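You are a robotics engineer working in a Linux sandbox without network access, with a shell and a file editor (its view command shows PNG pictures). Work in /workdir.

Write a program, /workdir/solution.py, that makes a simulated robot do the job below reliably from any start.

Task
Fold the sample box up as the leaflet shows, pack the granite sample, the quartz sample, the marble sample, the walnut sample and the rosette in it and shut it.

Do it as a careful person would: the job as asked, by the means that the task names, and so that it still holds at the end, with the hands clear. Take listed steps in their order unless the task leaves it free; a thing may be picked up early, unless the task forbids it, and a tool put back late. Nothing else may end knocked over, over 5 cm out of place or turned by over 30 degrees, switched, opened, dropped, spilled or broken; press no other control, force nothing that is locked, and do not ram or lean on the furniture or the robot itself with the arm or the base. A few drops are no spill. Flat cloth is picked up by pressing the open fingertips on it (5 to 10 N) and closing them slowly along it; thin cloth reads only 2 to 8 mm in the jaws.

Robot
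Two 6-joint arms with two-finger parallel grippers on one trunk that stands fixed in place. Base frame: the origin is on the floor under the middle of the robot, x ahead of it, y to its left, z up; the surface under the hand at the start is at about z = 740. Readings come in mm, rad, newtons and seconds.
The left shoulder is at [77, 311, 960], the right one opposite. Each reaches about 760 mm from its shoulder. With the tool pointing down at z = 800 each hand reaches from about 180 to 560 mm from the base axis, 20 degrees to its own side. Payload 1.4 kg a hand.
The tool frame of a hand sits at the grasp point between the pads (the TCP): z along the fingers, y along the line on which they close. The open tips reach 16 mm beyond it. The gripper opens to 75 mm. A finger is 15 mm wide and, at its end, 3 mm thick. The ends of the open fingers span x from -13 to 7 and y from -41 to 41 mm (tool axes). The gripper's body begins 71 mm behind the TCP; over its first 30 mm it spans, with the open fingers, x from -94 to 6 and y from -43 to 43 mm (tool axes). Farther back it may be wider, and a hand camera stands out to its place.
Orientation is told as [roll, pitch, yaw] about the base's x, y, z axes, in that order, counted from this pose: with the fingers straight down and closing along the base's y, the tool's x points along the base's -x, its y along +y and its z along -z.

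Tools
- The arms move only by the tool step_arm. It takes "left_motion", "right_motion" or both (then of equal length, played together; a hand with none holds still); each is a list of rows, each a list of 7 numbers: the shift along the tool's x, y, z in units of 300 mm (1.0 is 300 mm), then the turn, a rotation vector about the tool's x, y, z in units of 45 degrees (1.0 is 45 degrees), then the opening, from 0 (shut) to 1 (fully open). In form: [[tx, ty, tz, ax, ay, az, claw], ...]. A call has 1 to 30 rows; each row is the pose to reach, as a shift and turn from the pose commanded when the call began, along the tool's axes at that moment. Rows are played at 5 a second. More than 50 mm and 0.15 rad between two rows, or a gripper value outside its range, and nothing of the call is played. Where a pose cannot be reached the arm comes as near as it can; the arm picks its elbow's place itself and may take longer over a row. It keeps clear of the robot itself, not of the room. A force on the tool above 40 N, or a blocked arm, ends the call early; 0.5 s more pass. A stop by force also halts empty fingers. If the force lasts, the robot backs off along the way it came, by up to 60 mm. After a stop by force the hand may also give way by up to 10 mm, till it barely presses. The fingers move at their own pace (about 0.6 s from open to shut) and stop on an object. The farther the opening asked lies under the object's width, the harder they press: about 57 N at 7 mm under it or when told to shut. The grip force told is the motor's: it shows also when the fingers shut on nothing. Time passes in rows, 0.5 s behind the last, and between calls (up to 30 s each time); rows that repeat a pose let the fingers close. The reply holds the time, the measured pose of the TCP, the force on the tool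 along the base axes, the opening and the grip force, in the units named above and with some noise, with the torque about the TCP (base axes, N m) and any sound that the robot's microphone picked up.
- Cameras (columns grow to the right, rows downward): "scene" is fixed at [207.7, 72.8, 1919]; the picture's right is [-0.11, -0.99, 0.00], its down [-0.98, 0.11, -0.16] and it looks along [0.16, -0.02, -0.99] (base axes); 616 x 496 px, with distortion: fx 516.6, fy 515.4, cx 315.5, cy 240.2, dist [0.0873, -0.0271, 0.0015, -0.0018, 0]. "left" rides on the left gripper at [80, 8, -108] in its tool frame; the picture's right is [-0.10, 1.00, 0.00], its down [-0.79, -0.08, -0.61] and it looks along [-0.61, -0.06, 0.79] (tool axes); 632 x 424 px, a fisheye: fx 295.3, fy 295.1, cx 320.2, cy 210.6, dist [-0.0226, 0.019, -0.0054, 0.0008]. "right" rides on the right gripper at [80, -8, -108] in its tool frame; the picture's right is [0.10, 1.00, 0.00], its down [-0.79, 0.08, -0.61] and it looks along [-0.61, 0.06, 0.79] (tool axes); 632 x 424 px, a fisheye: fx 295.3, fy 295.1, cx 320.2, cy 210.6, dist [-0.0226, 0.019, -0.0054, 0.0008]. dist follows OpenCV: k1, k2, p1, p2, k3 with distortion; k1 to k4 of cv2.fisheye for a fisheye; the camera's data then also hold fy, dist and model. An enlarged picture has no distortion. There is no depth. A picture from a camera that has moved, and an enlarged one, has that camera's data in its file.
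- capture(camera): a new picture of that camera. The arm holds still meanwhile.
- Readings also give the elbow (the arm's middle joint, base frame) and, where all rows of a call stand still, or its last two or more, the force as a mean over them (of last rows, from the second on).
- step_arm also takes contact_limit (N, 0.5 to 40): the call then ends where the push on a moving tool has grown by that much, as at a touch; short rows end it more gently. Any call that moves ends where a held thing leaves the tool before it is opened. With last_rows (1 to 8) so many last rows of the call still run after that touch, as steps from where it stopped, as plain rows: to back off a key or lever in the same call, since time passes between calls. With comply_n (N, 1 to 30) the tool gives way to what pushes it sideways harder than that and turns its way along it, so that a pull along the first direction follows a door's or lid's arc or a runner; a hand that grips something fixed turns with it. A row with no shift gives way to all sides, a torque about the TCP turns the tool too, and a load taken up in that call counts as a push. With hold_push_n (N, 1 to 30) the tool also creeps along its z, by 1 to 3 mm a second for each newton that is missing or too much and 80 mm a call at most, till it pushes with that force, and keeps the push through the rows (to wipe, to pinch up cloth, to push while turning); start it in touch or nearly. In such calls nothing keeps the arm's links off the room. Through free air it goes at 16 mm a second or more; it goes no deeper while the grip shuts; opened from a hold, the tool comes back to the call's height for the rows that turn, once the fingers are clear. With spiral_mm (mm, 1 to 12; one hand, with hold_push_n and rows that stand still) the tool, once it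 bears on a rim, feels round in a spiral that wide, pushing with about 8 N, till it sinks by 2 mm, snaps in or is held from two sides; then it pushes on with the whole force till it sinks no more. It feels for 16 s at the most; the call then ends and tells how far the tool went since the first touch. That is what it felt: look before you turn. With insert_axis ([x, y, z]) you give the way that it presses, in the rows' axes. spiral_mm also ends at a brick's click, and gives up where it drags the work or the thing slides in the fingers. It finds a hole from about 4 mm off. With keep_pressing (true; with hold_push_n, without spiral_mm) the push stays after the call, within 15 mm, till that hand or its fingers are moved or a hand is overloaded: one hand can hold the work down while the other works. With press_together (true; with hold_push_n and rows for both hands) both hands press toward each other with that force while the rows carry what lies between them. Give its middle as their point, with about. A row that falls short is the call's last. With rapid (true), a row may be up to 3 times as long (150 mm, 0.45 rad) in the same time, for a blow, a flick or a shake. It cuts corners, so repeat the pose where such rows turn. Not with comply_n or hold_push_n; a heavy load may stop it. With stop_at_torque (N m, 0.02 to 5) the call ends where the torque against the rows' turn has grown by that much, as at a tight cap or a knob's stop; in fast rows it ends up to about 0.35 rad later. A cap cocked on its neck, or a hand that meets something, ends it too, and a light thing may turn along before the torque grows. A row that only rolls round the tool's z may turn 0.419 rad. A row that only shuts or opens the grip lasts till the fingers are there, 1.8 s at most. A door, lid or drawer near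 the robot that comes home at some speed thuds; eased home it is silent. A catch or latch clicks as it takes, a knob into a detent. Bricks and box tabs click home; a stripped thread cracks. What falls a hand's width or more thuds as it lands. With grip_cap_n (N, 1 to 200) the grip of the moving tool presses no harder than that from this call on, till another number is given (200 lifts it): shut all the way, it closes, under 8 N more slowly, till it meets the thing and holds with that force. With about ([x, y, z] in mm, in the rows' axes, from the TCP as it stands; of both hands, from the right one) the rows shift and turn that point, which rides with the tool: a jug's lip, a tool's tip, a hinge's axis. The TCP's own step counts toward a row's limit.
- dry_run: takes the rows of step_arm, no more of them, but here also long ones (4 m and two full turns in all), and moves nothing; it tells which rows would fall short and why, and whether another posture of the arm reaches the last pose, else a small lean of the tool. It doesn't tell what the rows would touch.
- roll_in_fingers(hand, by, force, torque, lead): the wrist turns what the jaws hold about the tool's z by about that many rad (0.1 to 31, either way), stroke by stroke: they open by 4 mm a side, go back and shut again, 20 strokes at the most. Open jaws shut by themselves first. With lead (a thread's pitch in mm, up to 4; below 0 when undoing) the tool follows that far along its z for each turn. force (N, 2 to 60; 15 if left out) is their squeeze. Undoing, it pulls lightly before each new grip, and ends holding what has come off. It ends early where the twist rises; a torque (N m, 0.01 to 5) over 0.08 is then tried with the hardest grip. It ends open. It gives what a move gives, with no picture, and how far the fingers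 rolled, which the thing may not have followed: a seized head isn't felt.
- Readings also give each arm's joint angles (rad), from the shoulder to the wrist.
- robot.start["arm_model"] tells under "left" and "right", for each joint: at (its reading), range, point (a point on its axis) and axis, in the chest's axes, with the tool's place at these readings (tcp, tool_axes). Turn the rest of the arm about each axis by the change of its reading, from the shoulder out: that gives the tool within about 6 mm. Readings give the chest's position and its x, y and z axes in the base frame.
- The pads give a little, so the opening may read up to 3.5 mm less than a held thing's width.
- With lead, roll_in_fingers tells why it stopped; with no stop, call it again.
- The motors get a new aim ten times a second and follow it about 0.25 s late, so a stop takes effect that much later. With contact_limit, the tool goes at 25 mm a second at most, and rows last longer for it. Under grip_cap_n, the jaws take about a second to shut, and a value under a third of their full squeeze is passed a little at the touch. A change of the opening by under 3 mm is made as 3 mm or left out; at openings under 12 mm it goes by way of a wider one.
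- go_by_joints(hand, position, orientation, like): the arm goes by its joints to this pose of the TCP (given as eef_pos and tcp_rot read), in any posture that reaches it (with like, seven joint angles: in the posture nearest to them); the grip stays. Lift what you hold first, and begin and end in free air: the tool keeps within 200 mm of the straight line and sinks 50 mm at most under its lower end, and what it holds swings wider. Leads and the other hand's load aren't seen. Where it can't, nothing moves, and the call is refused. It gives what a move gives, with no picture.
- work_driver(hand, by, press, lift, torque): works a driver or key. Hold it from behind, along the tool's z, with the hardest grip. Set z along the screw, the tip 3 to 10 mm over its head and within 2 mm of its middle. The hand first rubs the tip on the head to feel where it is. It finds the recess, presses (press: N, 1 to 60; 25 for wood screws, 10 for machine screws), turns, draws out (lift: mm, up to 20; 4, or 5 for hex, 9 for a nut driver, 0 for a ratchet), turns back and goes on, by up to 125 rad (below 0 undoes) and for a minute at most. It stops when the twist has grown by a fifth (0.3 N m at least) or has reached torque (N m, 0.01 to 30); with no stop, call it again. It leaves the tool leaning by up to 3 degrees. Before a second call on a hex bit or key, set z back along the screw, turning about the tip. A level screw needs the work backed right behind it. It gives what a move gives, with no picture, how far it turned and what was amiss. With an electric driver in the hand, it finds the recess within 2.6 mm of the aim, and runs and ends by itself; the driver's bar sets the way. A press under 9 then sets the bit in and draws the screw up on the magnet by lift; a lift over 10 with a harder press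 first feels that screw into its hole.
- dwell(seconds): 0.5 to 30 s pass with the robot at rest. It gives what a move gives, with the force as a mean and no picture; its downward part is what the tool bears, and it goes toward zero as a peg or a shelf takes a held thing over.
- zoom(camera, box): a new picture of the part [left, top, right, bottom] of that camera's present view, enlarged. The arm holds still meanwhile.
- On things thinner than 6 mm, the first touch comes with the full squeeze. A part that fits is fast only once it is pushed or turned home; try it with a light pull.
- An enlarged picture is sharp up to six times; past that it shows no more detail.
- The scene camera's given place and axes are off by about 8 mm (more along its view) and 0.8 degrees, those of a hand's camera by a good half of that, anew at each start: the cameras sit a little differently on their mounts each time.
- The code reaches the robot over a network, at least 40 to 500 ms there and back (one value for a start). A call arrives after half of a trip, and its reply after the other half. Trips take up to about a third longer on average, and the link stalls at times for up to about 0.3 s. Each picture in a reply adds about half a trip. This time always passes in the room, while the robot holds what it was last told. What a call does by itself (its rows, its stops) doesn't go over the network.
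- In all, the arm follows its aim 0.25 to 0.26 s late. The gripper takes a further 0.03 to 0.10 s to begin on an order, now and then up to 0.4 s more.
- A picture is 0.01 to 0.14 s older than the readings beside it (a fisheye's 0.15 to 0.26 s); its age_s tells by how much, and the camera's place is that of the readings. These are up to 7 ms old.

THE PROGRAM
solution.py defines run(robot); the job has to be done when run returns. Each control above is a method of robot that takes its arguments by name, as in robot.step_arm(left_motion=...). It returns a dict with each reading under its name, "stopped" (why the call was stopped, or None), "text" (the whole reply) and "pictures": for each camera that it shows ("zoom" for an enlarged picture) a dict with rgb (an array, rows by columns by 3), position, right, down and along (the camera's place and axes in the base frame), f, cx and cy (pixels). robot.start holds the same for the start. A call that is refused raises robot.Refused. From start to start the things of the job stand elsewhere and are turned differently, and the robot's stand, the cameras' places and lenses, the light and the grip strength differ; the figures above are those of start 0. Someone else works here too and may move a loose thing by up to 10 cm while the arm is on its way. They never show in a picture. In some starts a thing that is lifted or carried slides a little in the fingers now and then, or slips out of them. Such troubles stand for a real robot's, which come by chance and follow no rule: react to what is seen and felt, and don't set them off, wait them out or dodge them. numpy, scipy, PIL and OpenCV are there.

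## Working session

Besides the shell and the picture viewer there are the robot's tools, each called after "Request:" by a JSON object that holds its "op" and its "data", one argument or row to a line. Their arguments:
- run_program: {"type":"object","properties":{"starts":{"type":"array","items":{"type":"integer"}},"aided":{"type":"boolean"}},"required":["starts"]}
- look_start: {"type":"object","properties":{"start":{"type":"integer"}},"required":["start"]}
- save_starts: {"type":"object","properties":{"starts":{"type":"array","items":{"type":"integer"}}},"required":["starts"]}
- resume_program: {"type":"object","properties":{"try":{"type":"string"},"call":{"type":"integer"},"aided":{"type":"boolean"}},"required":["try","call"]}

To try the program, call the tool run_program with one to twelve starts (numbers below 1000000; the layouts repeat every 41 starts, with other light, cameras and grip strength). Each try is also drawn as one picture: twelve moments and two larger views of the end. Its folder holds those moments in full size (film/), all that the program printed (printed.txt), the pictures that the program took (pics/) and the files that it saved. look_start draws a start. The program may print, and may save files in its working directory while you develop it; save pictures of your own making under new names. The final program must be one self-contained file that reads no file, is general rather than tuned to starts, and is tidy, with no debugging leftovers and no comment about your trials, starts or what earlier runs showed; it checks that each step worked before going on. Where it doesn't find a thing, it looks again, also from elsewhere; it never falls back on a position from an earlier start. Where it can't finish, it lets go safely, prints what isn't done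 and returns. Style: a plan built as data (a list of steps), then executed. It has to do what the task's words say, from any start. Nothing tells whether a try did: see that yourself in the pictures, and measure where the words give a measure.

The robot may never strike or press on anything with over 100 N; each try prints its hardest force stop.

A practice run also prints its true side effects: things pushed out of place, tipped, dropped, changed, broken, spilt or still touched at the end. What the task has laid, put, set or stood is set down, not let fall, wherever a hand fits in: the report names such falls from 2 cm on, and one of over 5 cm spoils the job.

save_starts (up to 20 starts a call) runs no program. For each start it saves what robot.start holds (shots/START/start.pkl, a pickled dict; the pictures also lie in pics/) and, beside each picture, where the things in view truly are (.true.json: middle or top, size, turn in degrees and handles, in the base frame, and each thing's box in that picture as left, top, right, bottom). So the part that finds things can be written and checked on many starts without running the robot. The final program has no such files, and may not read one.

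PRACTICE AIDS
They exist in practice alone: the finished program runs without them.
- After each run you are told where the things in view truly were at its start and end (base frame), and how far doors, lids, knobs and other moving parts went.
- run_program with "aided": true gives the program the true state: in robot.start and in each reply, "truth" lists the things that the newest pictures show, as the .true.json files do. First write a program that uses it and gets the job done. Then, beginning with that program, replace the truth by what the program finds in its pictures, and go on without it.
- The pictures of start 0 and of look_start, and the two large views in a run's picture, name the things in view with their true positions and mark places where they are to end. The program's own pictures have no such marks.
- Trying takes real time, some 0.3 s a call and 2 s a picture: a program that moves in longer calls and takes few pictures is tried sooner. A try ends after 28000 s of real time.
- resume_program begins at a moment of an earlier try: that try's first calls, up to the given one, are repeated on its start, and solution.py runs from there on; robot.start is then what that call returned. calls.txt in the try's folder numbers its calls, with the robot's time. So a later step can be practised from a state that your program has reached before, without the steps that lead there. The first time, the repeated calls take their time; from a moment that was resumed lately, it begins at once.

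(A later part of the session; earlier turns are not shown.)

```bash
cd /workdir && cat src/i_job.py
```

```text
# ----------------------------------------------------------------- the job

RAISED = 16.0    # a panel that stands off the table by this angle is easy to fork


class Job(Watch):
    coming, tried = (), 0    # the steps after this one, and the tries at it so far
    laden = None             # how and where the sample in hand was taken
    upset = False            # whether a try was broken off

    def hover(self, hand, stroke, alone=True):
        """Takes a hand to where a stroke begins and looks; tells whether the box is about where it was thought to be."""
        box, first = self.scene.box, stroke.keys()[0]
        there = self.travel(hand, box @ first.pose, first.gap)
        if there and self.glance(self.look(hand)):
            return True
        self.inspect(hand, alone=alone)
        return differ(box, self.scene.box) < 20 and self.travel(hand, self.scene.box @ first.pose, first.gap)

    def play(self, hand, way, box=None, cap=200):
        return self.body.move({hand: way}, box or self.scene.box, grip_cap_n=cap)

    def tip(self, hand, box, finger=0):
        """Where a fingertip, or the middle between the two, is in the frame of the box."""
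        arm = self.arms[hand]
        return box.inv() @ (arm.pose @ (TIP + vec(0, finger * arm.width / 2, 0)))

    def let_go(self):
        """Takes both hands off the work and to their rests, whatever they were doing."""
        self.body.wait(0.6)
        for arm in self.arms.values():
            arm.aim_at_reading()
            arm.in_doubt = True
        if self.laden:
            self.put_back()
        for hand, arm in self.arms.items():
            if arm.pose.p[2] < TABLE_Z + 90:
                self.play(hand, [To(gap=max(arm.gap, 30), rows=3), To(arm.pose.shifted(70 * UP), speed=80)], Pose())
        self.park()

    def attend(self, step, coming):
        """Works at a step till it is done or its tries are used up; tells whether it is done well enough to go on."""
        self.coming = coming
        for self.tried in range(step.tries):
            try:
                if self.upset:
                    self.let_go()
                    self.inspect("right", {}, step.leaves)
                self.upset = False
                if step.done(self.scene):
                    break
                self.take_on(step)
            except self.faults as fault:
                print(f"{step.title}: {fault}")
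                self.upset = True
        return not self.upset and step.done(self.scene, 6)

    def take_on(self, step):
        step.do(self, step)

    # Making room

    def carry(self, hand, handle, boxes):
        self.park(OTHER[hand])
        if not self.hover(hand, handle):
            return False
        end = boxes[-1]
        way = [to.placed(self.scene.box) for to in handle.land()] + [handle.bear().placed(box) for box in boxes[1:]]
        stop = self.play(hand, way + [handle.at(rows=3).placed(end)], Pose())
        held = self.arms[hand].pose @ handle.at().pose.inv()
        self.scene.box = on_table(*held.p[:2], held.yaw())
        self.play(hand, handle.leave())
        self.inspect(hand)
        return not stop and differ(end, self.scene.box) < 30

    def clear_away(self):
        """Draws one of the samples that lie nearest to the box away from it."""
        scene = self.scene
        nearest = sorted(scene.samples, key=lambda name: norm(scene.box @ card_points(scene.angles) - scene.samples[name].p).min())
        return any(self.slide(name, scene.samples[name].p[1] + 120) for name in nearest)

    def arrange(self, step, berths=None):
        """Finds a hand with room for the step, carrying the box where it must."""
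        scene, berths = self.scene, berths or {}
        for attempt in range(6):
            act = step.act(scene.angles)
            cast = scene.cast(act, scene.box)
            crowds = attempt == 0 and any(scene.berth(name, scene.box) < least for name, least in berths.items())
            if cast.score > (9 if attempt == 0 else -5) and cast.room > 7 and not crowds:
                break
            handles = scene.handles() or cast.room <= TIGHT and Drag.kinds()
            legs = handles and scene.carrying(handles, act, self.wishes(step), berths)
            if legs:
                all(self.carry(*leg) for leg in legs)
            elif cast.room > TIGHT or not self.clear_away():
                break
        else:
            cast = scene.cast(step.act(scene.angles), scene.box)
        if cast.room <= 0:
            raise Trouble("no hand has room for it")
        return cast

    def wishes(self, step):
        angles, acts = self.scene.angles, []
        for before, after in zip([step] + self.coming, self.coming[:3]):
            angles = {**angles, **before.leaves}
            acts.append(after.act(angles))
        return acts

    def begin(self, step):
        """Has the helping hand hold the box and the main hand hover; gives the main hand and the strokes."""
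        for _ in range(4):
            cast = self.arrange(step)
            hand, helper = cast.hand, OTHER[cast.hand]
            strokes = [kinds[i] for kinds, i in zip(step.kinds(self.scene.angles), cast.picks)]
            if len(strokes) == 1:
                self.park(helper)
                if self.hover(hand, strokes[0]):
                    return hand, strokes
                continue
            self.park(hand)
            if self.hover(helper, strokes[1]):
                box, (near, *down) = self.scene.box, strokes[1].land()
                self.play(helper, down, self.home_in(helper, near, box))
                if self.hover(hand, strokes[0], False):
                    return hand, strokes
                self.play(helper, strokes[1].leave(), box)
        raise Trouble("the box does not stay in its place")

    def finish(self, step, hand, stroke, holder=None):
        self.play(hand, stroke.leave())
        if holder:
            self.play(OTHER[hand], holder.leave())
        self.inspect(hand, step.leaves)

    def home_in(self, hand, to, frame, cap=200):
        """Plays a waypoint and makes up for the level miss that the joints' friction leaves; gives the frame that does so."""
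        goal = frame @ to.pose.p
        for _ in range(3):
            self.play(hand, [to, To(rows=2)], frame, cap)
            miss = (goal - self.arms[hand].pose.p) * (1, 1, 0)
            if not 1.2 < norm(miss) < 9:
                break
            frame = frame.shifted(0.7 * miss)
        return frame

    # Folding

    def flip(self, step):
        """Pinches a flat panel by its edge and rolls it off the table."""
        hand, (flip,) = self.begin(step)
        roll, before = 0, self.scene.angles[flip.touches[0]]
        flip.pin_back(12 * (self.scene.slips % 2) * ("side" in flip.touches[0]))
        stop = self.play(hand, flip.land()) or self.play(hand, [To(gap=0)], cap=flip.SQUEEZE)
        if not stop and flip.gripped(self.arms[hand].width):
            for k in (1, 2):
                stop = stop or self.play(hand, flip.roll(roll, k * flip.ROLL / 2), cap=flip.SQUEEZE + k % 2)
                roll = roll if stop else k * flip.ROLL / 2
        self.play(hand, flip.leave(roll))
        self.inspect(hand, step.leaves)
        self.scene.slips = self.scene.slips + 1 if self.scene.angles[flip.touches[0]] < min(before + 5, RAISED) else 0

    def crease(self, step):
        """Forks a panel, bends it over, holds it there till the crease has set and lets it spring back."""
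        hand, strokes = self.begin(step)
        if not self.play(hand, strokes[0].fork() + strokes[0].bend()):
            self.body.wait(4)
        self.finish(step, hand, *strokes)

    def bend(self, step):
        """Creases a panel; one that lies too low for the fork is first raised further."""
        low = self.scene.angles[step.panel] < (22 if self.tried % 2 else RAISED - 3.5)
        return self.flip(step.start) if low else self.crease(step)

    def flatten(self, step):
        """Lays a wing over; one that leans out too far for that is first bent again."""
        return self.crease(step) if step.start.done(self.scene) else self.bend(step.start)

    def back_up(self, hand, roll, gap, load):
        """Plays a waypoint of the beak and moves its aim till the backing fingertip holds the wall upright."""
        for _ in range(4):
            if self.play(hand, [roll.beak(gap, load)]):
                return False
            miss = -84 - self.tip(hand, self.scene.box, roll.side)[1]
            if abs(miss) < 2.5:
                return True
            roll.lead = np.clip(roll.lead + 0.8 * miss, -14, 14)
        return False

    def stand_wall(self, hand, roll):
        """Stands the front wall up and takes it and the inner wall between the fingers."""
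        return (not self.play(hand, roll.land() + roll.stand()) and self.back_up(hand, roll, 70, 0)
                and not any(self.play(hand, [roll.beak(24, load)]) for load in (0, 0.3, 0.55)) and self.arms[hand].width < 32
                and self.back_up(hand, roll, 24, 0.8) and abs(self.tip(hand, self.scene.box, roll.side)[2] - 38) < 11)

    def reach(self, hand, stroke):
        first = stroke.keys()[0]
        self.travel(hand, self.scene.box @ first.pose, first.gap)

    def roll(self, step):
        """One hand holds the front wall upright while the other tucks the ears behind it; then the inner wall goes over them."""
        hand, (roll, holder, *pinches, second, prop) = self.begin(step)
        first, helper = next(pinch for pinch in pinches if pinch.name != second.name), OTHER[hand]
        if not self.stand_wall(hand, roll):
            self.play(hand, [roll.beak(OPEN, 0)] + (roll.land() + roll.stand())[::-1])
            self.play(helper, holder.leave())
            self.inspect(hand, {name: self.scene.angles[name] for name in ("front wall", "wall top", "inner wall")})
            return
        self.play(helper, holder.leave())
        sprung = {name: self.scene.angles[name] for name in LATCHED}
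        self.scene.angles.update(roll.moves)
        self.reach(helper, first)
        self.play(helper, first.land())
        self.play(helper, first.leave())
        self.reach(helper, second)
        self.play(helper, second.land(10))
        roll.lead = 0
        self.play(hand, roll.roll())
        self.play(helper, second.leave())
        self.reach(helper, prop)
        self.play(helper, prop.fork() + prop.bend())
        self.latch(hand, roll)
        self.play(helper, prop.leave())
        self.play(hand, roll.leave())
        self.inspect(hand, sprung, {**sprung, "front wall": 54, "wall top": 30}, step.leaves)

    def latch(self, hand, roll):
        """Pushes the inner wall down and presses on its top till both tabs have clicked."""
        height, self.body.heard = 60, ""
        for press in (16, 24, 24) + (30,) * 11:
            self.play(hand, [roll.push(height - 5, press), To(rows=2)])
            self.body.wait(1)
            height = self.tip(hand, self.scene.box, -roll.side)[2]
            if height < 35:
                break
        self.play(hand, [roll.palm(0, 22, rows=6)])
        for _ in range(16):
            self.play(hand, [To(rows=1)])
            self.play(hand, [roll.palm(0, 30)], cap=7)
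            self.body.wait(3.5)
            if self.body.heard.count("click") > 1:
                break

    # Packing

    def note_place(self, name, place):
        """Keeps where a sample is: in the box's frame if it is in the box."""
        scene = self.scene
        scene.samples.pop(name, None)
        scene.packed.pop(name, None)
        if place and place.p[2] > TABLE_Z + 1:
            scene.packed[name] = scene.box.inv() @ place
        elif place:
            scene.samples[name] = place

    def reach_for(self, hand, name, stroke):
        """Takes a hand to where a stroke on a sample begins and looks; gives the sample's pose if it is still about there."""
        place, first = self.scene.whereabouts()[name], stroke.keys()[0]
        self.park(OTHER[hand])
        there = self.travel(hand, place @ first.pose, first.gap)
        seen = self.spot([self.look(hand)], name, place)
        self.note_place(name, seen)
        return seen if there else None

    def search(self, name):
        """Looks for a sample on the table and then in the box, on its floor and on the others."""
        self.hunt()
        if name not in self.scene.samples:
            sights = self.inspect("left", {}, {})
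            for height in (CARD, CARD + 20):
                if name not in self.scene.packed:
                    self.note_place(name, self.spot(sights, name, self.scene.box.shifted(height * UP), 72, 90))

    def slide(self, name, least_y=-999):
        way = self.scene.sliding(name, least_y)
        if way is None:
            return False
        hand, slide = way
        place = self.reach_for(hand, name, slide)
        if place:
            self.play(hand, slide.draw(), place)
            self.play(hand, slide.leave(), place)
            self.note_place(name, self.spot([self.look(hand)], name, place @ Pose(slide.way * slide.length), 32, 45))
        if name not in self.scene.samples:
            self.hunt()
        return True

    def pack(self, step):
        name, scene = step.sample, self.scene
        if name not in scene.whereabouts():
            return self.search(name)
        self.arrange(step)
        grips = self.make_room(step) if name in scene.whereabouts() else None
        if grips and self.pick_up(name, grips[0]):
            self.set_down(name, grips[1])

    def make_room(self, step):
        """The grips for a sample; if there are none, it is drawn to a handier place or the box is taken from its side."""
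        name, scene = step.sample, self.scene
        for berth in (50, 90, 130):
            grips = scene.grips(name)
            if grips or name not in scene.samples or self.slide(name):
                return grips
            self.arrange(step, {name: berth})
        self.clear_away()

    def holds(self, take):
        return -4 < self.arms["left"].width - take.width < 2

    def pick_up(self, name, take):
        place = self.reach_for("left", name, take)
        if not place:
            return False
        self.note_place(name, None)
        self.laden = take, self.home_in("left", take.at(26, take.wide), place)
        self.play("left", [take.at(0, take.wide, speed=80), take.at(0, take.width + 6, rows=2)], self.laden[1])
        self.play("left", [To(gap=0), take.at(0), To(rows=2)], self.laden[1], take.FORCE)
        if self.holds(take):
            self.play("left", [take.at(68, speed=100)], self.laden[1], take.FORCE)
        if not self.holds(take):
            self.put_back()
            self.note_place(name, place)
        return bool(self.laden)

    def put_back(self):
        """Lets go of a sample where it was taken."""
        (take, place), self.laden = self.laden, None
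        if self.arms["left"].width > 30:
            if norm((place @ take.grip.p - self.arms["left"].goal.p)[:2]) > 10:
                self.travel("left", place @ take.at(68).pose, laden=True)
            self.play("left", [take.at(0, speed=80)], place, take.FORCE)
        self.play("left", [To(gap=take.wide, rows=3), take.at(68, take.wide)], place)

    def set_down(self, name, put):
        scene, arm = self.scene, self.arms["left"]
        for _ in range(3):
            self.travel("left", scene.box @ put.keys()[0].pose, laden=True)
            sight = self.look("left")
            if not self.holds(put) or self.glance(sight):
                break
            self.inspect("right", alone=False)
        else:
            return self.put_back()
        if self.holds(put):
            self.grip_as_seen(sight, name, put)
            frame = self.home_in("left", put.at(26, speed=100), scene.box, put.FORCE)
            self.play("left", [put.at(8, speed=60), put.at(-2, speed=40), To(rows=2)], frame, put.FORCE)
        self.laden = None
        if not self.holds(put):
            return self.play("left", [put.at(75, put.width)])
        lies = arm.pose @ put.grip.inv() @ put.place
        self.play("left", [put.at(0, put.width + 7, rows=3), put.at(25, put.width + 7, speed=80), put.at(75, put.width)], frame)
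        sight, meant = self.look("left"), scene.box @ put.place
        seen = self.spot([sight], name, meant)
        if seen and norm(seen.p - meant.p) < 15:
            self.note_place(name, on_table(*lies.p[:2], lies.yaw()).shifted(put.place.p[2] * UP))

    def grip_as_seen(self, sight, name, put):
        """Makes up for how a sample has slid or tipped in the fingers."""
        meant = sight.arm.pose @ put.grip.inv() @ put.place
        shape = BlockShape(name, None, meant @ Pose(-TABLE_Z * UP))
        along, tip = (0, 4) if PLACES[name][2] == "y" else (1, 5)
        states, doubt = around(np.zeros(6), (along, 15, 3), (3, 9, 3), (tip, 24, 6)), np.full(6, 0.8)
        doubt[[along, 3, tip]] = 4, 2, 4
        state = states[(scores([sight], shape, states, 2) - unlikely(states, doubt).sum(1)).argmax()]
        state = polish([sight], shape, state, state, doubt)[0]
        merit, shown = borne_out([sight], shape, state)
        if merit.sum() > 0.4 * (3 + shown.sum()):
            put.grip = put.place @ (shape.frame @ state_poses(state)).inv() @ sight.arm.pose

    # Shutting

    def bear_on_wall(self, hand, guide):
        """Tells whether the fingertips bear on the top of the front wall; where they have slid off it, they try again."""
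        for _ in range(3):
            _, y, z = self.tip(hand, self.scene.box)
            if z > 47:
                break
            self.play(hand, [guide.at(y, z, rows=2), guide.at(y, 70)])
            guide.lead[1] += 2.5 * np.sign(guide.TOP - y)
            self.play(hand, guide.land())
        guide.lead = np.zeros(3)
        return self.tip(hand, self.scene.box)[2] > 47

    def lower_lid(self, hand, swing, opening, within):
        """Presses on the lid, as hard as it takes to bring it to a slope; tells whether it came there."""
        for _ in range(7):
            if self.play(hand, swing.lower(opening)):
                return False
            miss = swing.opening(self.tip(hand, self.scene.box)) - opening
            if abs(miss) < within:
                return True
            swing.firmer += np.clip(0.09 * miss, -0.8, 0.8)
        return abs(miss) < 2 * within

    def tuck(self, hand, swing, guide, deeper):
        """Pushes the flap in over the front wall and the lid down after it; tells whether the flap has gone in."""
        helper, box = OTHER[hand], self.scene.box
        for _ in range(4):
            self.body.move({helper: [guide.push_in(deeper), To(rows=2)], hand: [swing.hold()]}, box)
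            miss = vec(guide.along, guide.IN + deeper, guide.HIGH) - self.tip(helper, box)
            if abs(miss[1]) < 2:
                break
            guide.lead += 0.9 * miss * (0, 1, 1)
        self.play(hand, swing.tuck())
        guide.lead = np.zeros(3)
        return -10 < swing.opening(self.tip(hand, box)) < 12

    def shut(self, step):
        """One hand swings the lid over; the other holds the box and then pushes the flap in behind the front wall."""
        hand, (swing, guide) = self.begin(step)
        helper, sprung = OTHER[hand], {name: self.scene.angles[name] for name in step.leaves}
        if not self.bear_on_wall(helper, guide):
            self.play(helper, guide.leave())
            return self.inspect(hand)
        tucked, over = False, not self.play(hand, swing.fork() + swing.bend()) and self.lower_lid(hand, swing, 43, 3.5)
        for k, deeper in enumerate((2, 5, 8) if over else ()):
            self.play(helper, guide.make_way()[k > 0:])
            self.lower_lid(hand, swing, 33, 6)
            tucked = self.lower_lid(hand, swing, 24, 2.5) and self.tuck(hand, swing, guide, deeper)
            if tucked:
                break
        self.play(helper, guide.make_way()[1:] + guide.leave()[1:])
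        if tucked:
            self.play(hand, swing.press())
        self.play(hand, swing.leave())
        self.inspect(hand, sprung, {"back wall": 86, "lid": 70, "lid flap": 76}, step.leaves)
```

```bash
cd /workdir && cat src/e_strokes.py | sed -n 1,420p
```

```text
# ----------------------------------------------------------------- strokes
# A stroke gives the waypoints of one hand in the frame of the box.

def upright(camera, lean=0.0, toward=0.0):
    """Tool axes with the fingers down and the camera toward azimuth `camera`; the top then leans toward `toward`."""
    return rz(toward) @ ry(lean) @ rz(camera - toward) @ np.diag([1.0, -1.0, -1.0])


def across(lean, side, tilt):
    """Tool axes for fingers that close across a crease. The top leans outward by `lean` and toward the camera,
    which is on `side`, by `tilt`."""
    return ry(lean) @ rx(-tilt * side) @ upright(90 * side)


def tool(at, R, point=TIP):
    """The pose that has `point` of the tool at `at`."""
    return Pose(at - R @ point, R)


def rim(width, angle, strip=0.0):
    """The lower edge of a panel's free rim in its crease's frame; a strip behind the crease turns half as far."""
    return vec(0, 0, CARD / 2) + ry(-angle) @ vec(width, 0, -CARD / 2) + (ry(-angle / 2) - np.eye(3)) @ vec(strip, 0, 0)


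class Stroke:
    hands = HANDS
    touches = ()      # the panels that it is meant to touch
    moves = {}        # the angles to which it takes panels
    beside = [slice(None)]    # the keys that it is at during each stroke of the other hand
    cost = 0.0        # how much less it is liked than the plainest of its kind

    def keys(self):
        """The waypoints by which its room is judged; the first is where it begins."""
        raise NotImplementedError

    def firmness(self, hand, poses, slips):
        """How firm the arm is for it at these poses, counted as room, after so many slips."""
        return np.full(poses.p.shape[:-1], np.inf)


class Flip(Stroke):
    """Starts a panel off the table: one fingertip pins the card behind the crease, the other grips the rim and
    the hand rolls over."""

    ROLL, PIN, SQUEEZE = 34.0, 24.0, 17

    def __init__(self, name, angles, along, side, tilt):
        self.frame, self.side, self.tilt = PANELS[name].frame(along), side, tilt
        self.pin = vec(-2.5 if name == "inner wall" else -4, 0, CARD)
        self.span = rim(PANELS[name].width, max(angles[name], 0))[0] + 1
        self.touches, self.cost = (name,), abs(tilt) / 2 + abs(along) / 30

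    @classmethod
    def kinds(cls, name, angles):
        return [cls(name, angles, a, s, t) for a in PANELS[name].grips for s in (1, -1) for t in (-15, 0, 15)]

    def firmness(self, hand, poses, slips):
        """The grip holds less well far from the shoulder and where the hand rolls toward it."""
        reach = (poses.p - SHOULDER[hand])[..., :2]
        inward = self.side * (unit(reach) * unit(poses.R[..., :2, 1])).sum(-1)
        return np.minimum(495 - norm(reach), np.interp(slips, (0, 3), (17, 4)) + 60 * np.maximum(0.6 - inward, 0))

    def pin_back(self, by):
        """With the pin farther from the crease, the squeeze helps to lift the panel."""
        self.pin[0] -= by
        self.span += by

    def at(self, roll, wider=0.0, shift=(0, 0, 0), pin=0.0, lift=0.0, **how):
        gap = self.span + wider
        inner, outer = vec(6 * np.sign(self.tilt), -self.side * (gap / 2 + 3), 16), vec(0, self.side * gap / 2, 16)
        pose = tool(self.pin + shift, across(3 - roll, self.side, self.tilt), inner)
        lift = lift * (ry(-roll) @ UP)
        return To(pose, gap if wider else None, [(-pin * UP - lift, inner), (lift, outer)], **how).placed(self.frame)

    def land(self):
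        return [self.at(0, 7, (-2, 0, 8)), self.at(0, 7, (-2, 0, -1), speed=50), self.at(0, 7, (-2, 0, -1), self.PIN - 3, -7, speed=100)]

    def gripped(self, width):
        """Takes in where the fingers found the rim; tells whether they did."""
        off = self.span - 1 - width
        self.pin[0] += np.clip(off, -6, 6)
        self.span -= np.clip(off, -6, 6)
        return abs(off) < 9

    def roll(self, start, end):
        return [self.at(a, pin=self.PIN, lift=6 * min(a / 24, 1)) for a in np.linspace(start, end, 3)[1:]]

    def leave(self, roll=ROLL):
        return [self.at(roll, 12, pin=8, rows=2), self.at(roll, 12, (0, 0, 2)), self.at(roll, 12, (0, 0, 50))]

    def keys(self):
        return [self.at(0, 7, (-2, 0, 65)), self.land()[-1], self.at(self.ROLL, 1, pin=self.PIN, lift=6), self.leave()[-1]]


class Bend(Stroke):
    """Forks the rim of a raised panel, pinches it and bends it well over, so that it springs back about upright."""

    def __init__(self, name, angles, along, side, tilt, lean, top):
        panel, self.top = PANELS[name], top
        self.frame, self.width, self.side, self.tilt = panel.frame(along), panel.width, side, tilt
        self.rest, self.strip = max(angles[name], 13), 6.9 * (name == "inner wall")
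        self.lean = min(lean, 90 - self.rest)
        self.depth = min((rim(self.width, self.rest)[2] - 3 * sin(self.lean) - 0.5) / cos(self.lean) - 6 * abs(sin(tilt)), 24)
        self.touches = (name, *(n for n in PANELS if PANELS[n].parent == name))
        self.cost = abs(tilt) / 3 + abs(along) / 30 + abs(lean - 15) / 2 + (124 - top) * 0.6

    @classmethod
    def kinds(cls, name, angles, tops):
        return [cls(name, angles, *how) for how in product(PANELS[name].grips, (1, -1), (-15, 0, 15), (15, 8), tops)]

    def gap(self, angle):
        slant = max(90 - self.lean - angle, 0)
        return (self.depth * sin(slant) + CARD) / cos(slant)

    def at(self, angle, wider=0.0, shift=(0, 0, 0), press=0.0, **how):
        gap = min(self.gap(angle) + max(wider, 0), OPEN)
        place = rim(self.width, angle, self.strip * (angle > self.rest)) + shift
        pose = tool(place, across(min(self.lean, 90 - angle), self.side, self.tilt), vec(0, self.side * gap / 2, 16 - self.depth))
        return To(pose, gap + min(wider, 0), [(-press * UP, TIP)], **how).placed(self.frame)

    def fork(self):
        return [self.at(self.rest, 12, (8, 0, 30)), self.at(self.rest, 12, (5, 0, 0), speed=80), self.at(self.rest, rows=2)]

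    def bend(self):
        return ([self.at(a, -2) for a in np.linspace(self.rest, 90 - self.lean, 9)[1:]] + [self.at(90 - self.lean, -3)]
                + [self.at(a, -3, press=4) for a in np.linspace(90 - self.lean, self.top, 8)[1:]] + [To(rows=2)])

    def leave(self):
        return [self.at(a, -3) for a in (self.top - 18, 85, 75)] + [self.at(75, 24, (8, 0, 0), rows=2), self.at(75, 24, (10, 0, 50))]

    def keys(self):
        return [self.at(self.rest, 12, (8, 0, 60)), self.fork()[1], self.at(90, -3), self.at(self.top, -3, press=4), self.leave()[-1]]


class Flatten(Stroke):
    """One fingertip pins the lid; the other finger closes on a standing wing or flap and lays it down, so that it
    springs back past upright."""

    LEAN, PIN, WIDE, NARROW = 22.0, 55.0, 72.0, 22.0

    def __init__(self, name, along, side, tilt):
        self.frame, self.side, self.tilt = PANELS[name].frame(along), side, tilt
        self.touches, self.cost = (name,), abs(tilt) / 3 + abs(along) / 30

    @classmethod
    def kinds(cls, name):
        return [cls(name, a, s, t) for a in PANELS[name].grips for s in (1, -1) for t in (-15, 0, 15)]

    def at(self, gap, out=0.0, up=0.0, pin=0.0, lay=0.0, **how):
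        inner, outer = vec(6 * np.sign(self.tilt), -self.side * (gap / 2 + 3), 16), vec(0, self.side * gap / 2, 16)
        pose = tool(vec(out - self.PIN, 0, CARD + up), across(-self.LEAN, self.side, self.tilt), inner)
        return To(pose, gap, [(-pin * UP, inner), (-lay * UP, outer)], **how).placed(self.frame)

    def fork(self):
        return [self.at(OPEN, 22, 10), self.at(OPEN, 0, 6, speed=80), self.at(self.WIDE, 0, -1, 12, speed=100)]

    def bend(self):
        return [self.at(gap, 0, -1, 12, lay, rows=3) for gap, lay in ((60, 3), (48, 8), (36, 12), (self.NARROW, 16))] + [To(rows=2)]

    def leave(self):
        return [self.at(45, 0, -1, 8, 3, rows=3), self.at(self.WIDE, 0, -1, 4, rows=4), self.at(OPEN, 4, 6), self.at(OPEN, 8, 55)]

    def keys(self):
        return [self.at(OPEN, 22, 60), self.fork()[0], self.fork()[-1], self.bend()[-2]]


class Hold(Stroke):
    """The shut fingertips pressed on the floor of the box."""

    def __init__(self, place, camera, lean, toward, press):
        self.place, self.R, self.press = vec(*place, CARD), upright(camera, lean, toward), press
        self.corner = vec(6, 3, 16) * np.r_[-np.sign(np.round(self.R[2, :2], 2)), 1]
        self.cost = abs(lean - 20) / 4 + abs(place[0]) / 6

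    @classmethod
    def kinds(cls, rows, press=18.0):
        return [cls((x, y), c + t, lean, t, press) for x in (-40, 0, 40) for y in rows for t in range(0, 360, 45)
                for lean, c in ((10, 0), (25, 0), (25, 45), (25, -45), (25, 90), (25, -90), (40, 75), (40, -75))]

    def at(self, height, press=0.0, **how):
        return To(tool(self.place + height * UP, self.R, self.corner), 0, [(-press * UP, self.corner)], **how)

    def land(self):
        return [self.at(8), self.at(-1, speed=50), self.at(-1, self.press, speed=100)]

    def leave(self):
        return [self.at(-1), self.at(85)]

    def keys(self):
        return [self.at(85), self.at(0, self.press)]


class Twist(Stroke):
    """Pinches an ear from above and turns it round its crease."""

    WALL = 80.0

    def __init__(self, name, angles, side, tilt):
        wall = PANELS[name].parent
        self.frame, self.side, self.tilt = PANELS[wall].frame(), side, tilt
        self.end = np.sign(PANELS[name].out[1] * PANELS[wall].out[0])
        self.rest, self.start, self.top = angles[wall], angles[name], 127.0 if "back" in name else 110.0
        self.touches, self.moves, self.cost = (name, wall), {name: self.top, wall: self.WALL}, abs(tilt) / 3

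    @classmethod
    def kinds(cls, name, angles):
        return [cls(name, angles, s, t) for s in (1, -1) for t in (-15, 0, 15)]

    def at(self, angle, gap=0.0, out=0.0, wall=WALL, **how):
        radius = 32 if self.side != self.end else 42
        ear = turn_about((0, 0, CARD / 2), ry(90 - wall)) @ turn_about((0, self.end * 78, 0), rz(self.end * angle))
        pose = ear @ tool(vec(0, self.end * (78 + radius), 30 + out), across(0, self.side, self.tilt))
        return To(pose, gap, [], **how).placed(self.frame)

    def fork(self):
        to_rest = Pose(self.frame.R @ (rim(45, self.rest) - rim(45, self.WALL)))
        return [self.at(self.start, 40, 60).placed(to_rest), self.at(self.start, 40, speed=100).placed(to_rest), self.at(self.start, 3, rows=3)]

    def bend(self):
        return ([self.at(a, speed=np.interp(a, (30, 80), (150, 50))) for a in np.linspace(self.start, self.top, 10)]
                + [self.at(self.top, rows=3)])

    def leave(self):
        wall = (self.WALL + self.rest) / 2
        return [self.at(90), self.at(75), self.at(75, 36, wall=wall, rows=3), self.at(75, 36, 60, wall=wall)]

    def keys(self):
        return self.fork()[:2] + [self.at(a) for a in (55, self.top)] + self.leave()[-1:]


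class Raise(Stroke):
    """Pinches the standing inner wall and lifts the front wall by it."""

    TOP, DEPTH = 78.0, 22.0
    touches, moves = ("front wall", "wall top", "inner wall"), {"front wall": TOP, "inner wall": 30}

    def __init__(self, angles, side, tilt):
        self.frame, self.side, self.tilt = PANELS["front wall"].frame(), side, tilt
        self.start, self.rest = angles["front wall"], angles["wall top"] + angles["inner wall"]
        self.cost = abs(tilt) / 3

    @classmethod
    def kinds(cls, angles):
        return [cls(angles, s, t) for s in (1, -1) for t in (-15, 0, 15)]

    def at(self, angle, gap=0.0, out=0.0, lift=0.0, **how):
        slope = min(self.rest + angle, np.interp(angle, (0, self.TOP), (self.rest + 15, 105)))
        place = vec(0, 0, CARD / 2) + ry(-angle) @ vec(57.9, 0, 0) + ry(-slope) @ vec(49.1 - self.DEPTH + out, 0, 0)
        return To(tool(place, across(90 - slope, self.side, self.tilt)), gap, [(ry(-angle) @ UP * lift, TIP)], **how).placed(self.frame)

    def fork(self):
        return [self.at(self.start, 44, 60), self.at(self.start, 44, speed=100), self.at(self.start, 3, rows=3), self.at(self.start)]

    def bend(self):
        return [self.at(a, lift=2.5, speed=100) for a in np.linspace(self.start, self.TOP, 9)[1:]] + [self.at(self.TOP, lift=2.5, rows=2)]

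    def leave(self):
        return [self.at(60), self.at(42), self.at(42, 40, rows=3), self.at(42, 40, 45)]

    def keys(self):
        return self.fork()[:2] + [self.at(35), self.bend()[-1]] + self.leave()[-1:]


class Heave(Stroke):
    """Pinches a wing hard and swings the lid and the back wall up by it."""

    TOP = 78.0
    touches = ("back wall", "lid", "lid flap", "right lid wing", "left lid wing")
    moves = {"back wall": TOP, "lid": 0}

    def __init__(self, wing, angles, camera, tilt, slant):
        name = wing + " lid wing"
        self.sign, self.camera, self.tilt, self.slant = SIDES[wing], camera, tilt, slant
        self.rest, self.back, self.lid = angles[name], angles["back wall"], angles["lid"]
        self.frame = PANELS[name].frame(self.sign * np.interp(tilt, (20, 60), (-25, 5)))
        self.cost = abs(tilt - 30) / 10 + abs(slant - 98) / 5

    @classmethod
    def kinds(cls, angles):
        grips = [(-1, 0), (-1, 20), (1, 15), (1, 30), (1, 45), (1, 60)]
        return [cls(w, angles, c, t, slant) for w in SIDES for c, t in grips for slant in (98, 106)]

    def at(self, back, lid, gap=0.0, out=0.0, pull=0.0, **how):
        R = across(90 - self.slant, self.sign * self.camera, self.tilt * self.camera)
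        place = vec(0, 0, CARD / 2) + ry(-(self.rest if gap else self.slant)) @ vec(17, 0, 0)
        flat = self.frame @ tool(place - out * R[:, 2], R)
        hinge = flat.inv() @ vec(92 * self.sign, 132.6, 1.5)
        pose = fold({"back wall": back, "lid": lid})["lid"] @ flat
        return To(pose, gap, [(rx(back) @ UP * pull, hinge)], **how)

    def fork(self):
        start = self.back, self.lid
        return [self.at(*start, 40, 55), self.at(*start, 40, speed=100), self.at(*start, 3, rows=3), self.at(*start)]

    def bend(self):
        way = np.linspace((self.back, self.lid), (self.TOP, -7), 8)[1:]
        return [self.at(b, lid, pull=np.interp(b, (20, 80), (2, 4)), speed=120) for b, lid in way] + [To(rows=2)]

    def leave(self):
        rest = 36
        return [self.at(rest + 15, -3, pull=1), self.at(rest, -3), self.at(rest, -3, 40, rows=3), self.at(rest, -3, 40, 55)]

    def keys(self):
        return self.fork()[:2] + self.bend()[3:7:3] + self.leave()[-1:]


class Shove(Stroke):
    """Shut fingertips reach behind one end of the raised back wall and push it toward the holding hand."""

    TOP = 95.0
    touches = ("back wall", "lid", "right back ear", "left back ear", "right lid wing", "left lid wing")
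    moves = {"back wall": TOP, "lid": 3}

    def __init__(self, angles, end, behind, lean, camera):
        self.end, self.rest, self.behind, self.lean, self.camera = end, angles["back wall"], behind, lean, camera
        self.cost = abs(lean - 50) / 3 + abs(behind) / 10

    @classmethod
    def kinds(cls, angles):
        return [cls(angles, *how) for how in product((1, -1), (-15, 0, 15), (42, 50), (-90, 90))]

    def at(self, angle, clear=0.0, out=0.0, push=0.0, **how):
        along, normal = vec(0, cos(angle), sin(angle)), vec(0, -sin(angle), cos(angle))
        place = vec(self.end * (80 + out), 81.6, 1.5) + 42 * along - (7 + clear) * normal + UP * max(out - 45, 0) * 1.5
        toward = 90 - self.end * (90 - np.interp(angle, (50, 105), (self.behind, 45)))
        R = upright(toward + self.end * self.camera, np.interp(angle, (50, 105), (self.lean, 30)), toward)
        return To(tool(place, R), 0, [(push * (normal - vec(0.7 * self.end, 0, 0)), TIP)], **how)

    def fork(self):
        return [self.at(self.rest, 8, 45), self.at(self.rest, 8, speed=80)]

    def bend(self):
        way = np.linspace(self.rest, self.TOP, 8)
        return [self.at(a, push=np.interp(a, (self.rest, 70, 95), (0, 2.5, 4.5)), speed=80) for a in way] + [To(rows=2)]

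    def leave(self):
        return [self.at(self.TOP - 5, push=2), self.at(60), self.at(55, 10), self.at(55, 10, 45), self.at(55, 10, 80)]

    def keys(self):
        return [self.at(self.rest, 8, 80)] + self.fork() + self.bend()[-2:-1]


class Pinch(Stroke):
    """Pinches a side from above at an angle, to carry the box or to set the side upright."""

    turns = True

    def __init__(self, name, angles, along, side, tilt, angle):
        self.frame, self.side, self.tilt = PANELS[name].frame(along), side, tilt
        self.name, self.rest, self.angle = name, angles[name], max(angle, min(angles[name], 90))
        self.touches = (name, *(n for n in PANELS if PANELS[n].parent == name))
        self.cost = abs(tilt) / 3 + abs(along) / 30 + abs(self.angle - self.rest) / 8

    @classmethod
    def kinds(cls, name, angles, upright, places=(-50, 0, 50)):
        return [cls(name, angles, *how) for how in product(places, (1, -1), (-15, 0, 15, 30), upright)]

    def at(self, angle=None, gap=0.0, out=0.0, press=0.0, **how):
        place = vec(0, 0, CARD / 2 + out) + ry(-(angle or self.angle)) @ vec(47, 0, 0)
        return To(tool(place, across(90 - self.angle, self.side, self.tilt), vec(0, 0, 0)), gap, [(-press * UP, TIP)], **how).placed(self.frame)

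    def land(self, press=0.0):
        return [self.at(self.rest, 44, speed=100), self.at(gap=6, rows=4), self.at(), self.at(press=press, rows=3)]

    def bear(self):
        return self.at(out=2)

    def leave(self):
        slack = (self.rest + self.angle) / 2
        return [self.at(rows=2), self.at(slack, 44, rows=3), self.at(slack, 44, 60)]

    def keys(self):
        return [self.at(self.rest, 44, 60), self.at(self.rest, 44), self.at()]


class Drag(Stroke):
    """Both open fingertips pressed on the floor of the box, to draw it along while no side stands."""

    PRESS = 9.0
    turns = False

    def __init__(self, place, turn, tilt):
        self.place, self.R, self.cost = vec(*place, CARD), rz(turn) @ across(0, 1, tilt), abs(tilt) / 3

    @classmethod
    def kinds(cls):
        return [cls(*how) for how in product(((-45, 0), (45, 0), (0, 50)), range(0, 360, 45), (-15, 0, 15))]

    def at(self, height=-1.0, press=PRESS, **how):
        return To(tool(self.place + height * UP, self.R), 70, [(-press * UP, TIP)], **how)

    def land(self):
        return [self.at(8, 0), self.at(press=0, speed=50), self.at(rows=4)]

    def bear(self):
        return self.at(speed=70)

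    def leave(self):
        return [self.at(press=0, rows=3), self.at(65, 0)]

    def keys(self):
        return [self.at(65, 0), self.at()]


class Roll(Stroke):
    """One finger stands the front wall up and backs it; the other rolls the inner wall down over the ears.
    The palm then presses the tabs into their slots."""

    LEVER, PALM_TILT = 35.0, -28.0
    touches = ("front wall", "wall top", "inner wall", "right front ear", "left front ear", "right side", "left side")
    moves, beside = {"front wall": 90, "inner wall": 78}, [slice(0, 4), slice(3, 4), slice(3, 4), slice(3, 5), slice(4, 7)]

    def __init__(self, angles, side, along, tilt):
        self.side, self.along, self.tilt, self.rest = side, side * along, tilt, min(angles["front wall"], 60)
        self.lead, self.cost = 0.0, abs(tilt) / 5

    @classmethod
    def kinds(cls, angles):
```

```bash
cd /workdir && cat src/e_strokes.py | sed -n 421,660p; cat src/j_plan.py
```

```text
        return [cls(angles, s, a, t) for s in (1, -1) for a in (42, 58) for t in (-12, 0, 12)]

    def at(self, y, z, lean, gap, back=(0, 0), lead=(0, 0), tilt=None, speed=80, **how):
        """The backing pad's tip is at (y, z); `back` and `lead` are the two fingers' forces."""
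        tips = [vec(0, k * self.side * gap / 2, 16) for k in (1, -1)]
        pose = tool(vec(self.along, y + self.lead, z), rz(-90) @ across(lean, self.side, self.tilt if tilt is None else tilt), tips[0])
        return To(pose, gap, [(vec(0, *f), tip) for f, tip in zip((back, lead), tips)], speed, **how)

    def behind(self, angle, clear=0.0, out=0.0, gap=OPEN, **how):
        along, normal = vec(-cos(angle), sin(angle)), vec(sin(angle), cos(angle))
        force = 0.08 * (angle - self.rest) * normal
        return self.at(*(vec(-81.6, 1.5) + (38 + out) * along - (1.5 + clear) * normal), 65, gap, force, **how)

    def land(self):
        return [self.behind(self.rest, 10, 62), self.behind(self.rest, 14, 30, speed=150), self.behind(self.rest, 12)]

    def stand(self):
        return [self.behind(a) for a in np.linspace(self.rest, 86, 6)]

    def beak(self, gap=24, load=1.0):
        return self.at(-84, 40, 65 - 8 * load, gap, (4 + 1.2 * load, -3.5 * load), (0, -9 * load), rows=4)

    def over(self, height, lean, gap, back=0.0, press=0.0, reach=LEVER, **how):
        """The leading tip is over the inner wall, `reach` inside the front wall."""
        return self.at(reach - 81.6 - gap * cos(lean), height - gap * sin(lean), lean, gap, (back, 0), (0, -press), **how)

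    def roll(self):
        return [self.at(-84, 40, 60, 48, (4, -1), rows=4), self.over(80, 48, 56, 4, rows=3), self.over(66, 40, 49, 4, 3, rows=3),
                self.over(62, 38, 48, 2, 9, rows=3)]

    def push(self, height, press):
        """The fork narrows as it sinks, so that the leading tip stays on the inner wall's face."""
        lean, gap = np.interp(height, (35, 55), (8, 15)), np.interp(height, (25, 35, 45, 55), (20, 28, 34, 38))
        return self.at(-84.5, height - gap * sin(lean), lean, gap, lead=(0, -press), tilt=self.PALM_TILT, rows=4)

    def palm(self, height, press=0.0, gap=0.0, **how):
        corner, pose = vec(-80, 0, -71), tool(vec(self.along, -77.5, 0), rz(-90) @ across(0, self.side, self.PALM_TILT))
        return To(pose.shifted(UP * (56 + height - (pose @ corner)[2])), gap, [(-press * UP, corner)], **how)

    def leave(self):
        return [self.palm(0), self.palm(2, gap=70, rows=3), self.palm(30, gap=70), self.at(-116, 90, 10, 70)]

    def keys(self):
        return (self.land()[::2] + [self.stand()[-1], self.beak(), self.roll()[-1], self.push(55, 24)]
                + [self.palm(0, 30, 12), self.leave()[-1]])


def lid_point(back, opening, along, depth=0.0):
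    """A point `along` the lid from its hinge and `depth` under it; `opening` is the lid's slope above the rim."""
    return (vec(0, 81.6, 1.5) + 51 * vec(0, cos(back), sin(back)) + along * vec(0, -cos(opening), sin(opening))
            - depth * vec(0, sin(opening), cos(opening)))


SHUT_FINGERS = np.array([(x, y, -z) for z in np.arange(0, 36.0) for x in (6, -6 - z) for y in (-3 - z / 5.6, 3 + z / 5.6)])


def back_wall_at(angles, opening):
    """A push on the lid brings the back wall upright before the lid's own crease gives."""
    return min(angles["back wall"] + 0.9 * (180 - angles["back wall"] - angles["lid"] - opening), 90)


class Swing(Stroke):
    """Shut fingers reach behind one edge of the lid and swing it over till it is ajar."""

    INSET, AJAR, LEVERS = 24.0, 23.0, (92, 72)
    firmer = 0.0    # how much harder than usual the creases push back
    touches = ("back wall", "lid", "lid flap", "right lid wing", "left lid wing")
    moves = {"back wall": 90, "lid": 90 - AJAR}

    def __init__(self, angles, end, lean, turn, camera, lever):
        self.angles, self.end, self.lean, self.turn, self.camera, self.lever = dict(angles), end, lean, turn, camera, lever
        self.start = 180 - angles["back wall"] - angles["lid"]
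        self.cost = abs(lean - 45) / 4 + abs(turn) / 8 + (max(self.LEVERS) - lever) / 4

    @classmethod
    def kinds(cls, angles):
        return [cls(angles, *how) for how in product((1, -1), (35, 45, 55), (-30, -15, 0, 15), (-90, -135, 180), cls.LEVERS)]

    def at(self, opening, clear=0.0, away=(0, 0, 0), press=0.0, counter=0.0, speed=100, **how):
        toward = 90 - self.end * (90 - self.turn)
        R = upright(toward + self.end * self.camera, np.interp(opening, (40, 100), (30, self.lean)), toward)
        normal, fingers = rx(-opening) @ UP, SHUT_FINGERS @ R.T
        sunk = (fingers @ normal)[fingers[:, 0] * self.end < self.INSET + 1.5].min()
        place = lid_point(back_wall_at(self.angles, opening), opening, self.lever, sunk - 1.5 - clear)
        return To(tool(place + (vec(92.4 - self.INSET, 0, 0) + away) * (self.end, 1, 1), R), 0,
                  [(-press * normal - vec(0, counter, 0), TIP)], speed, **how)

    def fork(self):
        return [self.at(self.start, 12, (35, 0, 0), speed=150), self.at(self.start, 12)]

    def bend(self):
        return [self.at(a, press=2) for a in np.linspace(self.start, min(self.start, 55), 5)]

    def lower(self, opening):
        return [self.at(opening, press=2 + self.firmer, speed=30, rows=2), To(rows=2)]

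    def hold(self):
        return self.at(22, press=3 + self.firmer, counter=1.5, rows=6)

    def tuck(self):
        return [self.at(8, press=6.5 + self.firmer, counter=1, speed=30), To(rows=2)]

    def press(self):
        return [to for press in (8, 13) for to in (self.at(0, press=press, speed=30), To(rows=4))] + [self.at(0)]

    def opening(self, tip):
        """The lid's slope, as the place of the fingertips on it tells."""
        slopes = np.arange(-20, 100, 4.0)
        return np.interp(0, [(rx(-a) @ UP) @ (self.at(a).pose @ TIP - tip) for a in slopes], slopes)

    def leave(self):
        return [self.at(45), self.at(65), self.at(80, 6), self.at(80, 10, (60, 0, 30))]

    def keys(self):
        return [self.at(self.start, 12, (55, -15, 45)), self.fork()[-1], self.at(80), self.at(self.AJAR), self.leave()[-1]]


class Prop(Swing):
    """Holds the back wall steep by the lid, so that the back ears slide in along it while the sides come upright."""

    AJAR, LEVERS = 98.0, (50,)

    def bend(self):
        return [self.at(a, press=np.interp(a, (self.AJAR, 130), (1.2, 0))) for a in np.linspace(self.start, self.AJAR, 5)]

    def leave(self):
        return [self.at(115), self.at(125, 6), self.at(125, 10, (55, -15, 45))]

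    def keys(self):
        return [self.at(self.start, 12, (55, -15, 45)), self.fork()[-1], self.at(self.AJAR)]


class Guide(Stroke):
    """Shut fingertips hold the box by the top of its front wall, and then push the flap in over it."""

    TOP, IN, HIGH = -75.0, -69.0, 61.0
    touches = ("front wall", "wall top", "inner wall", "right front ear", "left front ear", "lid", "lid flap")

    def __init__(self, along, side, lean, tilt):
        self.along, self.R = along, rz(-90) @ across(lean, side, tilt)
        self.cost, self.lead = abs(along) / 15 + abs(lean - 22) / 4 + abs(tilt) / 6, np.zeros(3)

    @classmethod
    def kinds(cls):
        return [cls(*how) for how in product((-30, 0, 30), (1, -1), (16, 22, 30), (-15, 0, 15, 30))]

    def at(self, y=TOP, z=56.0, push=(0, 0, 0), speed=60, **how):
        return To(tool(vec(self.along, y, z) + self.lead, self.R), 0, [(vec(*push), TIP)], speed, **how)

    def land(self):
        return [self.at(z=64, speed=100), self.at(rows=3), self.at(push=(0, 0, -9), rows=3)]

    def make_way(self):
        return [self.at(z=60, rows=3), self.at(-108, 64)]

    def push_in(self, deeper=0):
        return self.at(self.IN + deeper, self.HIGH, (0, 3.0, 0), speed=40, rows=4)

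    def leave(self):
        return [self.at(-88, 68), self.at(-112, 115, speed=150)]

    def keys(self):
        return [self.at(-112, 115), self.land()[-1], self.push_in()]


class Take(Stroke):
    """Grips a sample across its width, in the sample's frame."""

    FORCE, TILTS = 35, (0, 12, 22)

    def __init__(self, name, quarter, tilt, spare=25):
        self.width, self.tilt, self.wide = SAMPLES[name][1], tilt, min(SAMPLES[name][1] + spare, OPEN)
        turn = rz(90 * quarter)
        self.grip = tool(turn @ vec(0, -3 * sin(tilt), 4 + 6 * sin(tilt)), turn @ across(0, 1, tilt))
        self.cost = abs(tilt - 10) / 6 + (25 - spare) / 2

    @classmethod
    def kinds(cls, name):
        quarters = (1, 3) if SAMPLES[name][0] > SAMPLES[name][1] else range(4)
        return [cls(name, *how) for how in product(quarters, cls.TILTS, (25, 11))]

    def at(self, height, gap=0.0, **how):
        return To(self.grip.shifted(height * UP), gap, [], **how)

    def keys(self):
        return [self.at(68, self.wide), self.at(0, self.wide)]


class Put(Take):
    """Sets a sample down at a place in the box."""

    hands = ("left",)

    def __init__(self, name, place, quarter, tilt):
        super().__init__(name, quarter, tilt)
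        self.place, self.grip = place, place @ self.grip

    @classmethod
    def kinds(cls, name, place=None):
        place = place or Pose((*PLACES[name][:2], CARD))
        return [cls(name, place, *how) for how in product((1, 3) if PLACES[name][2] == "y" else (0, 2), cls.TILTS)]

    def keys(self):
        return [self.at(65, self.width), self.at(0, self.width + 6)]


class Slide(Stroke):
    """The shut fingers lean over a sample, bear on its far top edge and draw it along; in the sample's frame."""

    PRESS = 3.0

    def __init__(self, name, heading, length, lean, camera):
        half, self.way = vec(*SAMPLES[name][:2]) / 2, vec(cos(heading), sin(heading), 0)
        self.edge = UP * SAMPLES[name][2] - self.way * ((half / (np.abs(self.way[:2]) + 1e-6)).min() + 2)
        self.length, self.R = length, upright(heading + camera, lean, heading)
        self.touch = vec(0, 5.5 * np.sign(-self.R[2, 1]), 16 - min(10 / cos(lean), 16))
        self.cost = abs(wrap(heading, 90)) / 2 + abs(lean - 40) / 5 + length / 40

    @classmethod
    def kinds(cls, name):
        return [cls(name, *how) for how in product(range(0, 360, 15), (40, 75, 110, 150), (25, 40, 55), (90, -90))]

    def at(self, along, height=0.0, press=0.0, **how):
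        return To(tool(self.edge + along * self.way + height * UP, self.R, self.touch), 0, [(-press * UP, self.touch)], **how)

    def draw(self):
        return [self.at(-4, 8), self.at(-2, 0, self.PRESS, speed=40), self.at(self.length, 0, self.PRESS, speed=80), To(rows=2)]

    def leave(self):
        return [self.at(self.length - 5, 6), self.at(self.length - 15, 55)]

    def keys(self):
        return [self.at(-4, 50), self.at(-4), self.at(self.length), self.leave()[-1]]


# ---------------------------------------------------------------- the plan

class Step:
    """One step of the plan: what does it, its strokes (the main one first), the angles that it is to leave and the least ones."""

    vital = True    # whether the steps after it need it

    def __init__(self, title, do, kinds, leaves, least, tries=4):
        self.title, self.do, self.kinds, self.leaves, self.least, self.tries = title, do, kinds, leaves, least, tries

    def act(self, angles):
        return Act(angles, *self.kinds(angles))

    def done(self, scene, margin=0):
        return all(scene.angles[name] >= angle - margin for name, angle in self.least.items())


class BendStep(Step):
    def __init__(self, title, panel, least, tops=(124,)):
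        super().__init__(title, Job.bend, lambda angles: [Bend.kinds(panel, angles, tops)], {panel: 70}, {panel: least}, 8)
        self.panel = panel
        self.start = Step(title, Job.flip, lambda angles: [Flip.kinds(panel, angles)], {panel: 18}, {panel: RAISED}, 12)


class RollStep(Step):
    def __init__(self):
        leaves = {**LATCHED, "back wall": 39, "right back ear": 85, "left back ear": 85}
        super().__init__("roll the inner wall in", Job.roll, self.strokes, leaves, {}, 4)

    @staticmethod
    def strokes(angles):
        right, left = (Pinch.kinds(side + " side", angles, (95,), (-50, -25, 0, 25, 50)) for side in SIDES)
        return [Roll.kinds(angles), Hold.kinds((20, 40), 27), right, left, right + left, Prop.kinds(angles)]

    def done(self, scene, margin=0):
        return latched(scene.angles)


class PackStep(Step):
    vital = False

    def __init__(self, name):
        super().__init__(f"pack the {name}", Job.pack, lambda angles: [Put.kinds(name)], {}, {}, 12)
        self.sample = name

    def done(self, scene, margin=0):
        return self.sample in scene.packed if margin else scene.stowed(self.sample)


class ShutStep(Step):
    def __init__(self):
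        super().__init__("shut the lid", Job.shut, lambda angles: [Swing.kinds(angles), Guide.kinds()],
                         {"back wall": 90, "lid": 91, "lid flap": 88}, {}, 5)

    def done(self, scene, margin=0):
        return scene.angles["back wall"] + scene.angles["lid"] > 176


def bend_steps(*how):
    step = BendStep(*how)
    return [step.start, step]


def wing_steps(name):
    start, bend = bend_steps(f"crease the {name}", name, 65)
    flatten = Step(f"crease the {name} well", Job.flatten, lambda angles: [Flatten.kinds(name)], {name: 95}, {name: 88}, 6)
    flatten.start = bend
    return [start, bend, flatten]


def ear_step(name):
    rest = 72 if "back" in name else 63
    return Step(f"fold the {name} in", Job.crease, lambda angles: [Twist.kinds(name, angles), Hold.kinds((-25, 0, 25))], {name: rest}, {name: rest - 5})


def make_plan(sides):
    plan = []
    for side in sides:
        plan += bend_steps(f"fold the {side} side up", side + " side", 48, (124, 100))
    plan += [BendStep(f"crease the {side} side well", side + " side", 65) for side in sides]
    plan += bend_steps("crease the inner wall", "inner wall", 58)
    for side in sides:
        plan += wing_steps(side + " lid wing")
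    plan += bend_steps("crease the lid flap", "lid flap", 60)
    plan += [ear_step(f"{side} {end} ear") for end in ("front", "back") for side in sides]
    plan += [Step("lift the back wall", Job.crease, lambda angles: [Heave.kinds(angles), Hold.kinds((-40, -10))],
                  {"back wall": 34}, {"back wall": 29}),
             Step("fold the back wall up", Job.crease, lambda angles: [Shove.kinds(angles), Hold.kinds((-58, -45), 28)],
                  {"back wall": 44}, {"back wall": 40}),
             Step("fold the front wall up", Job.crease, lambda angles: [Raise.kinds(angles), Hold.kinds((10, 35))],
                  {"front wall": 36, "inner wall": 54}, {"front wall": 26}),
             RollStep()]
    return plan + [PackStep(name) for name in SAMPLES] + [ShutStep()]


def side_order(scene):
    """The sides of the box, the one that the hands reach better first."""
    def ease(side):
        flip, bend = bend_steps("", side + " side", 0, (124, 100))
        return min(scene.cast(flip.act(scene.angles), scene.box).score, scene.cast(bend.act({**scene.angles, **flip.leaves}), scene.box).score)

    return sorted(SIDES, key=ease, reverse=True)


def execute(job, plan):
    """Works through the plan; gives the steps that are not done."""
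    undone = []
    for i, step in enumerate(plan):
        if not job.attend(step, plan[i + 1:]):
            if step.vital:
                return undone + plan[i:]
            undone.append(step)
    return undone


def work(job):
    try:
        job.survey()
        undone = execute(job, make_plan(side_order(job.scene)))
    except job.faults as fault:
        print(f"cannot begin: {fault}")
        undone = make_plan(list(SIDES))
    if undone:
        job.let_go()
        print("Not done: " + "; ".join(dict.fromkeys(step.title for step in undone)) + ".")
    else:
        job.park()
        print("The box is folded, packed and shut.")
```

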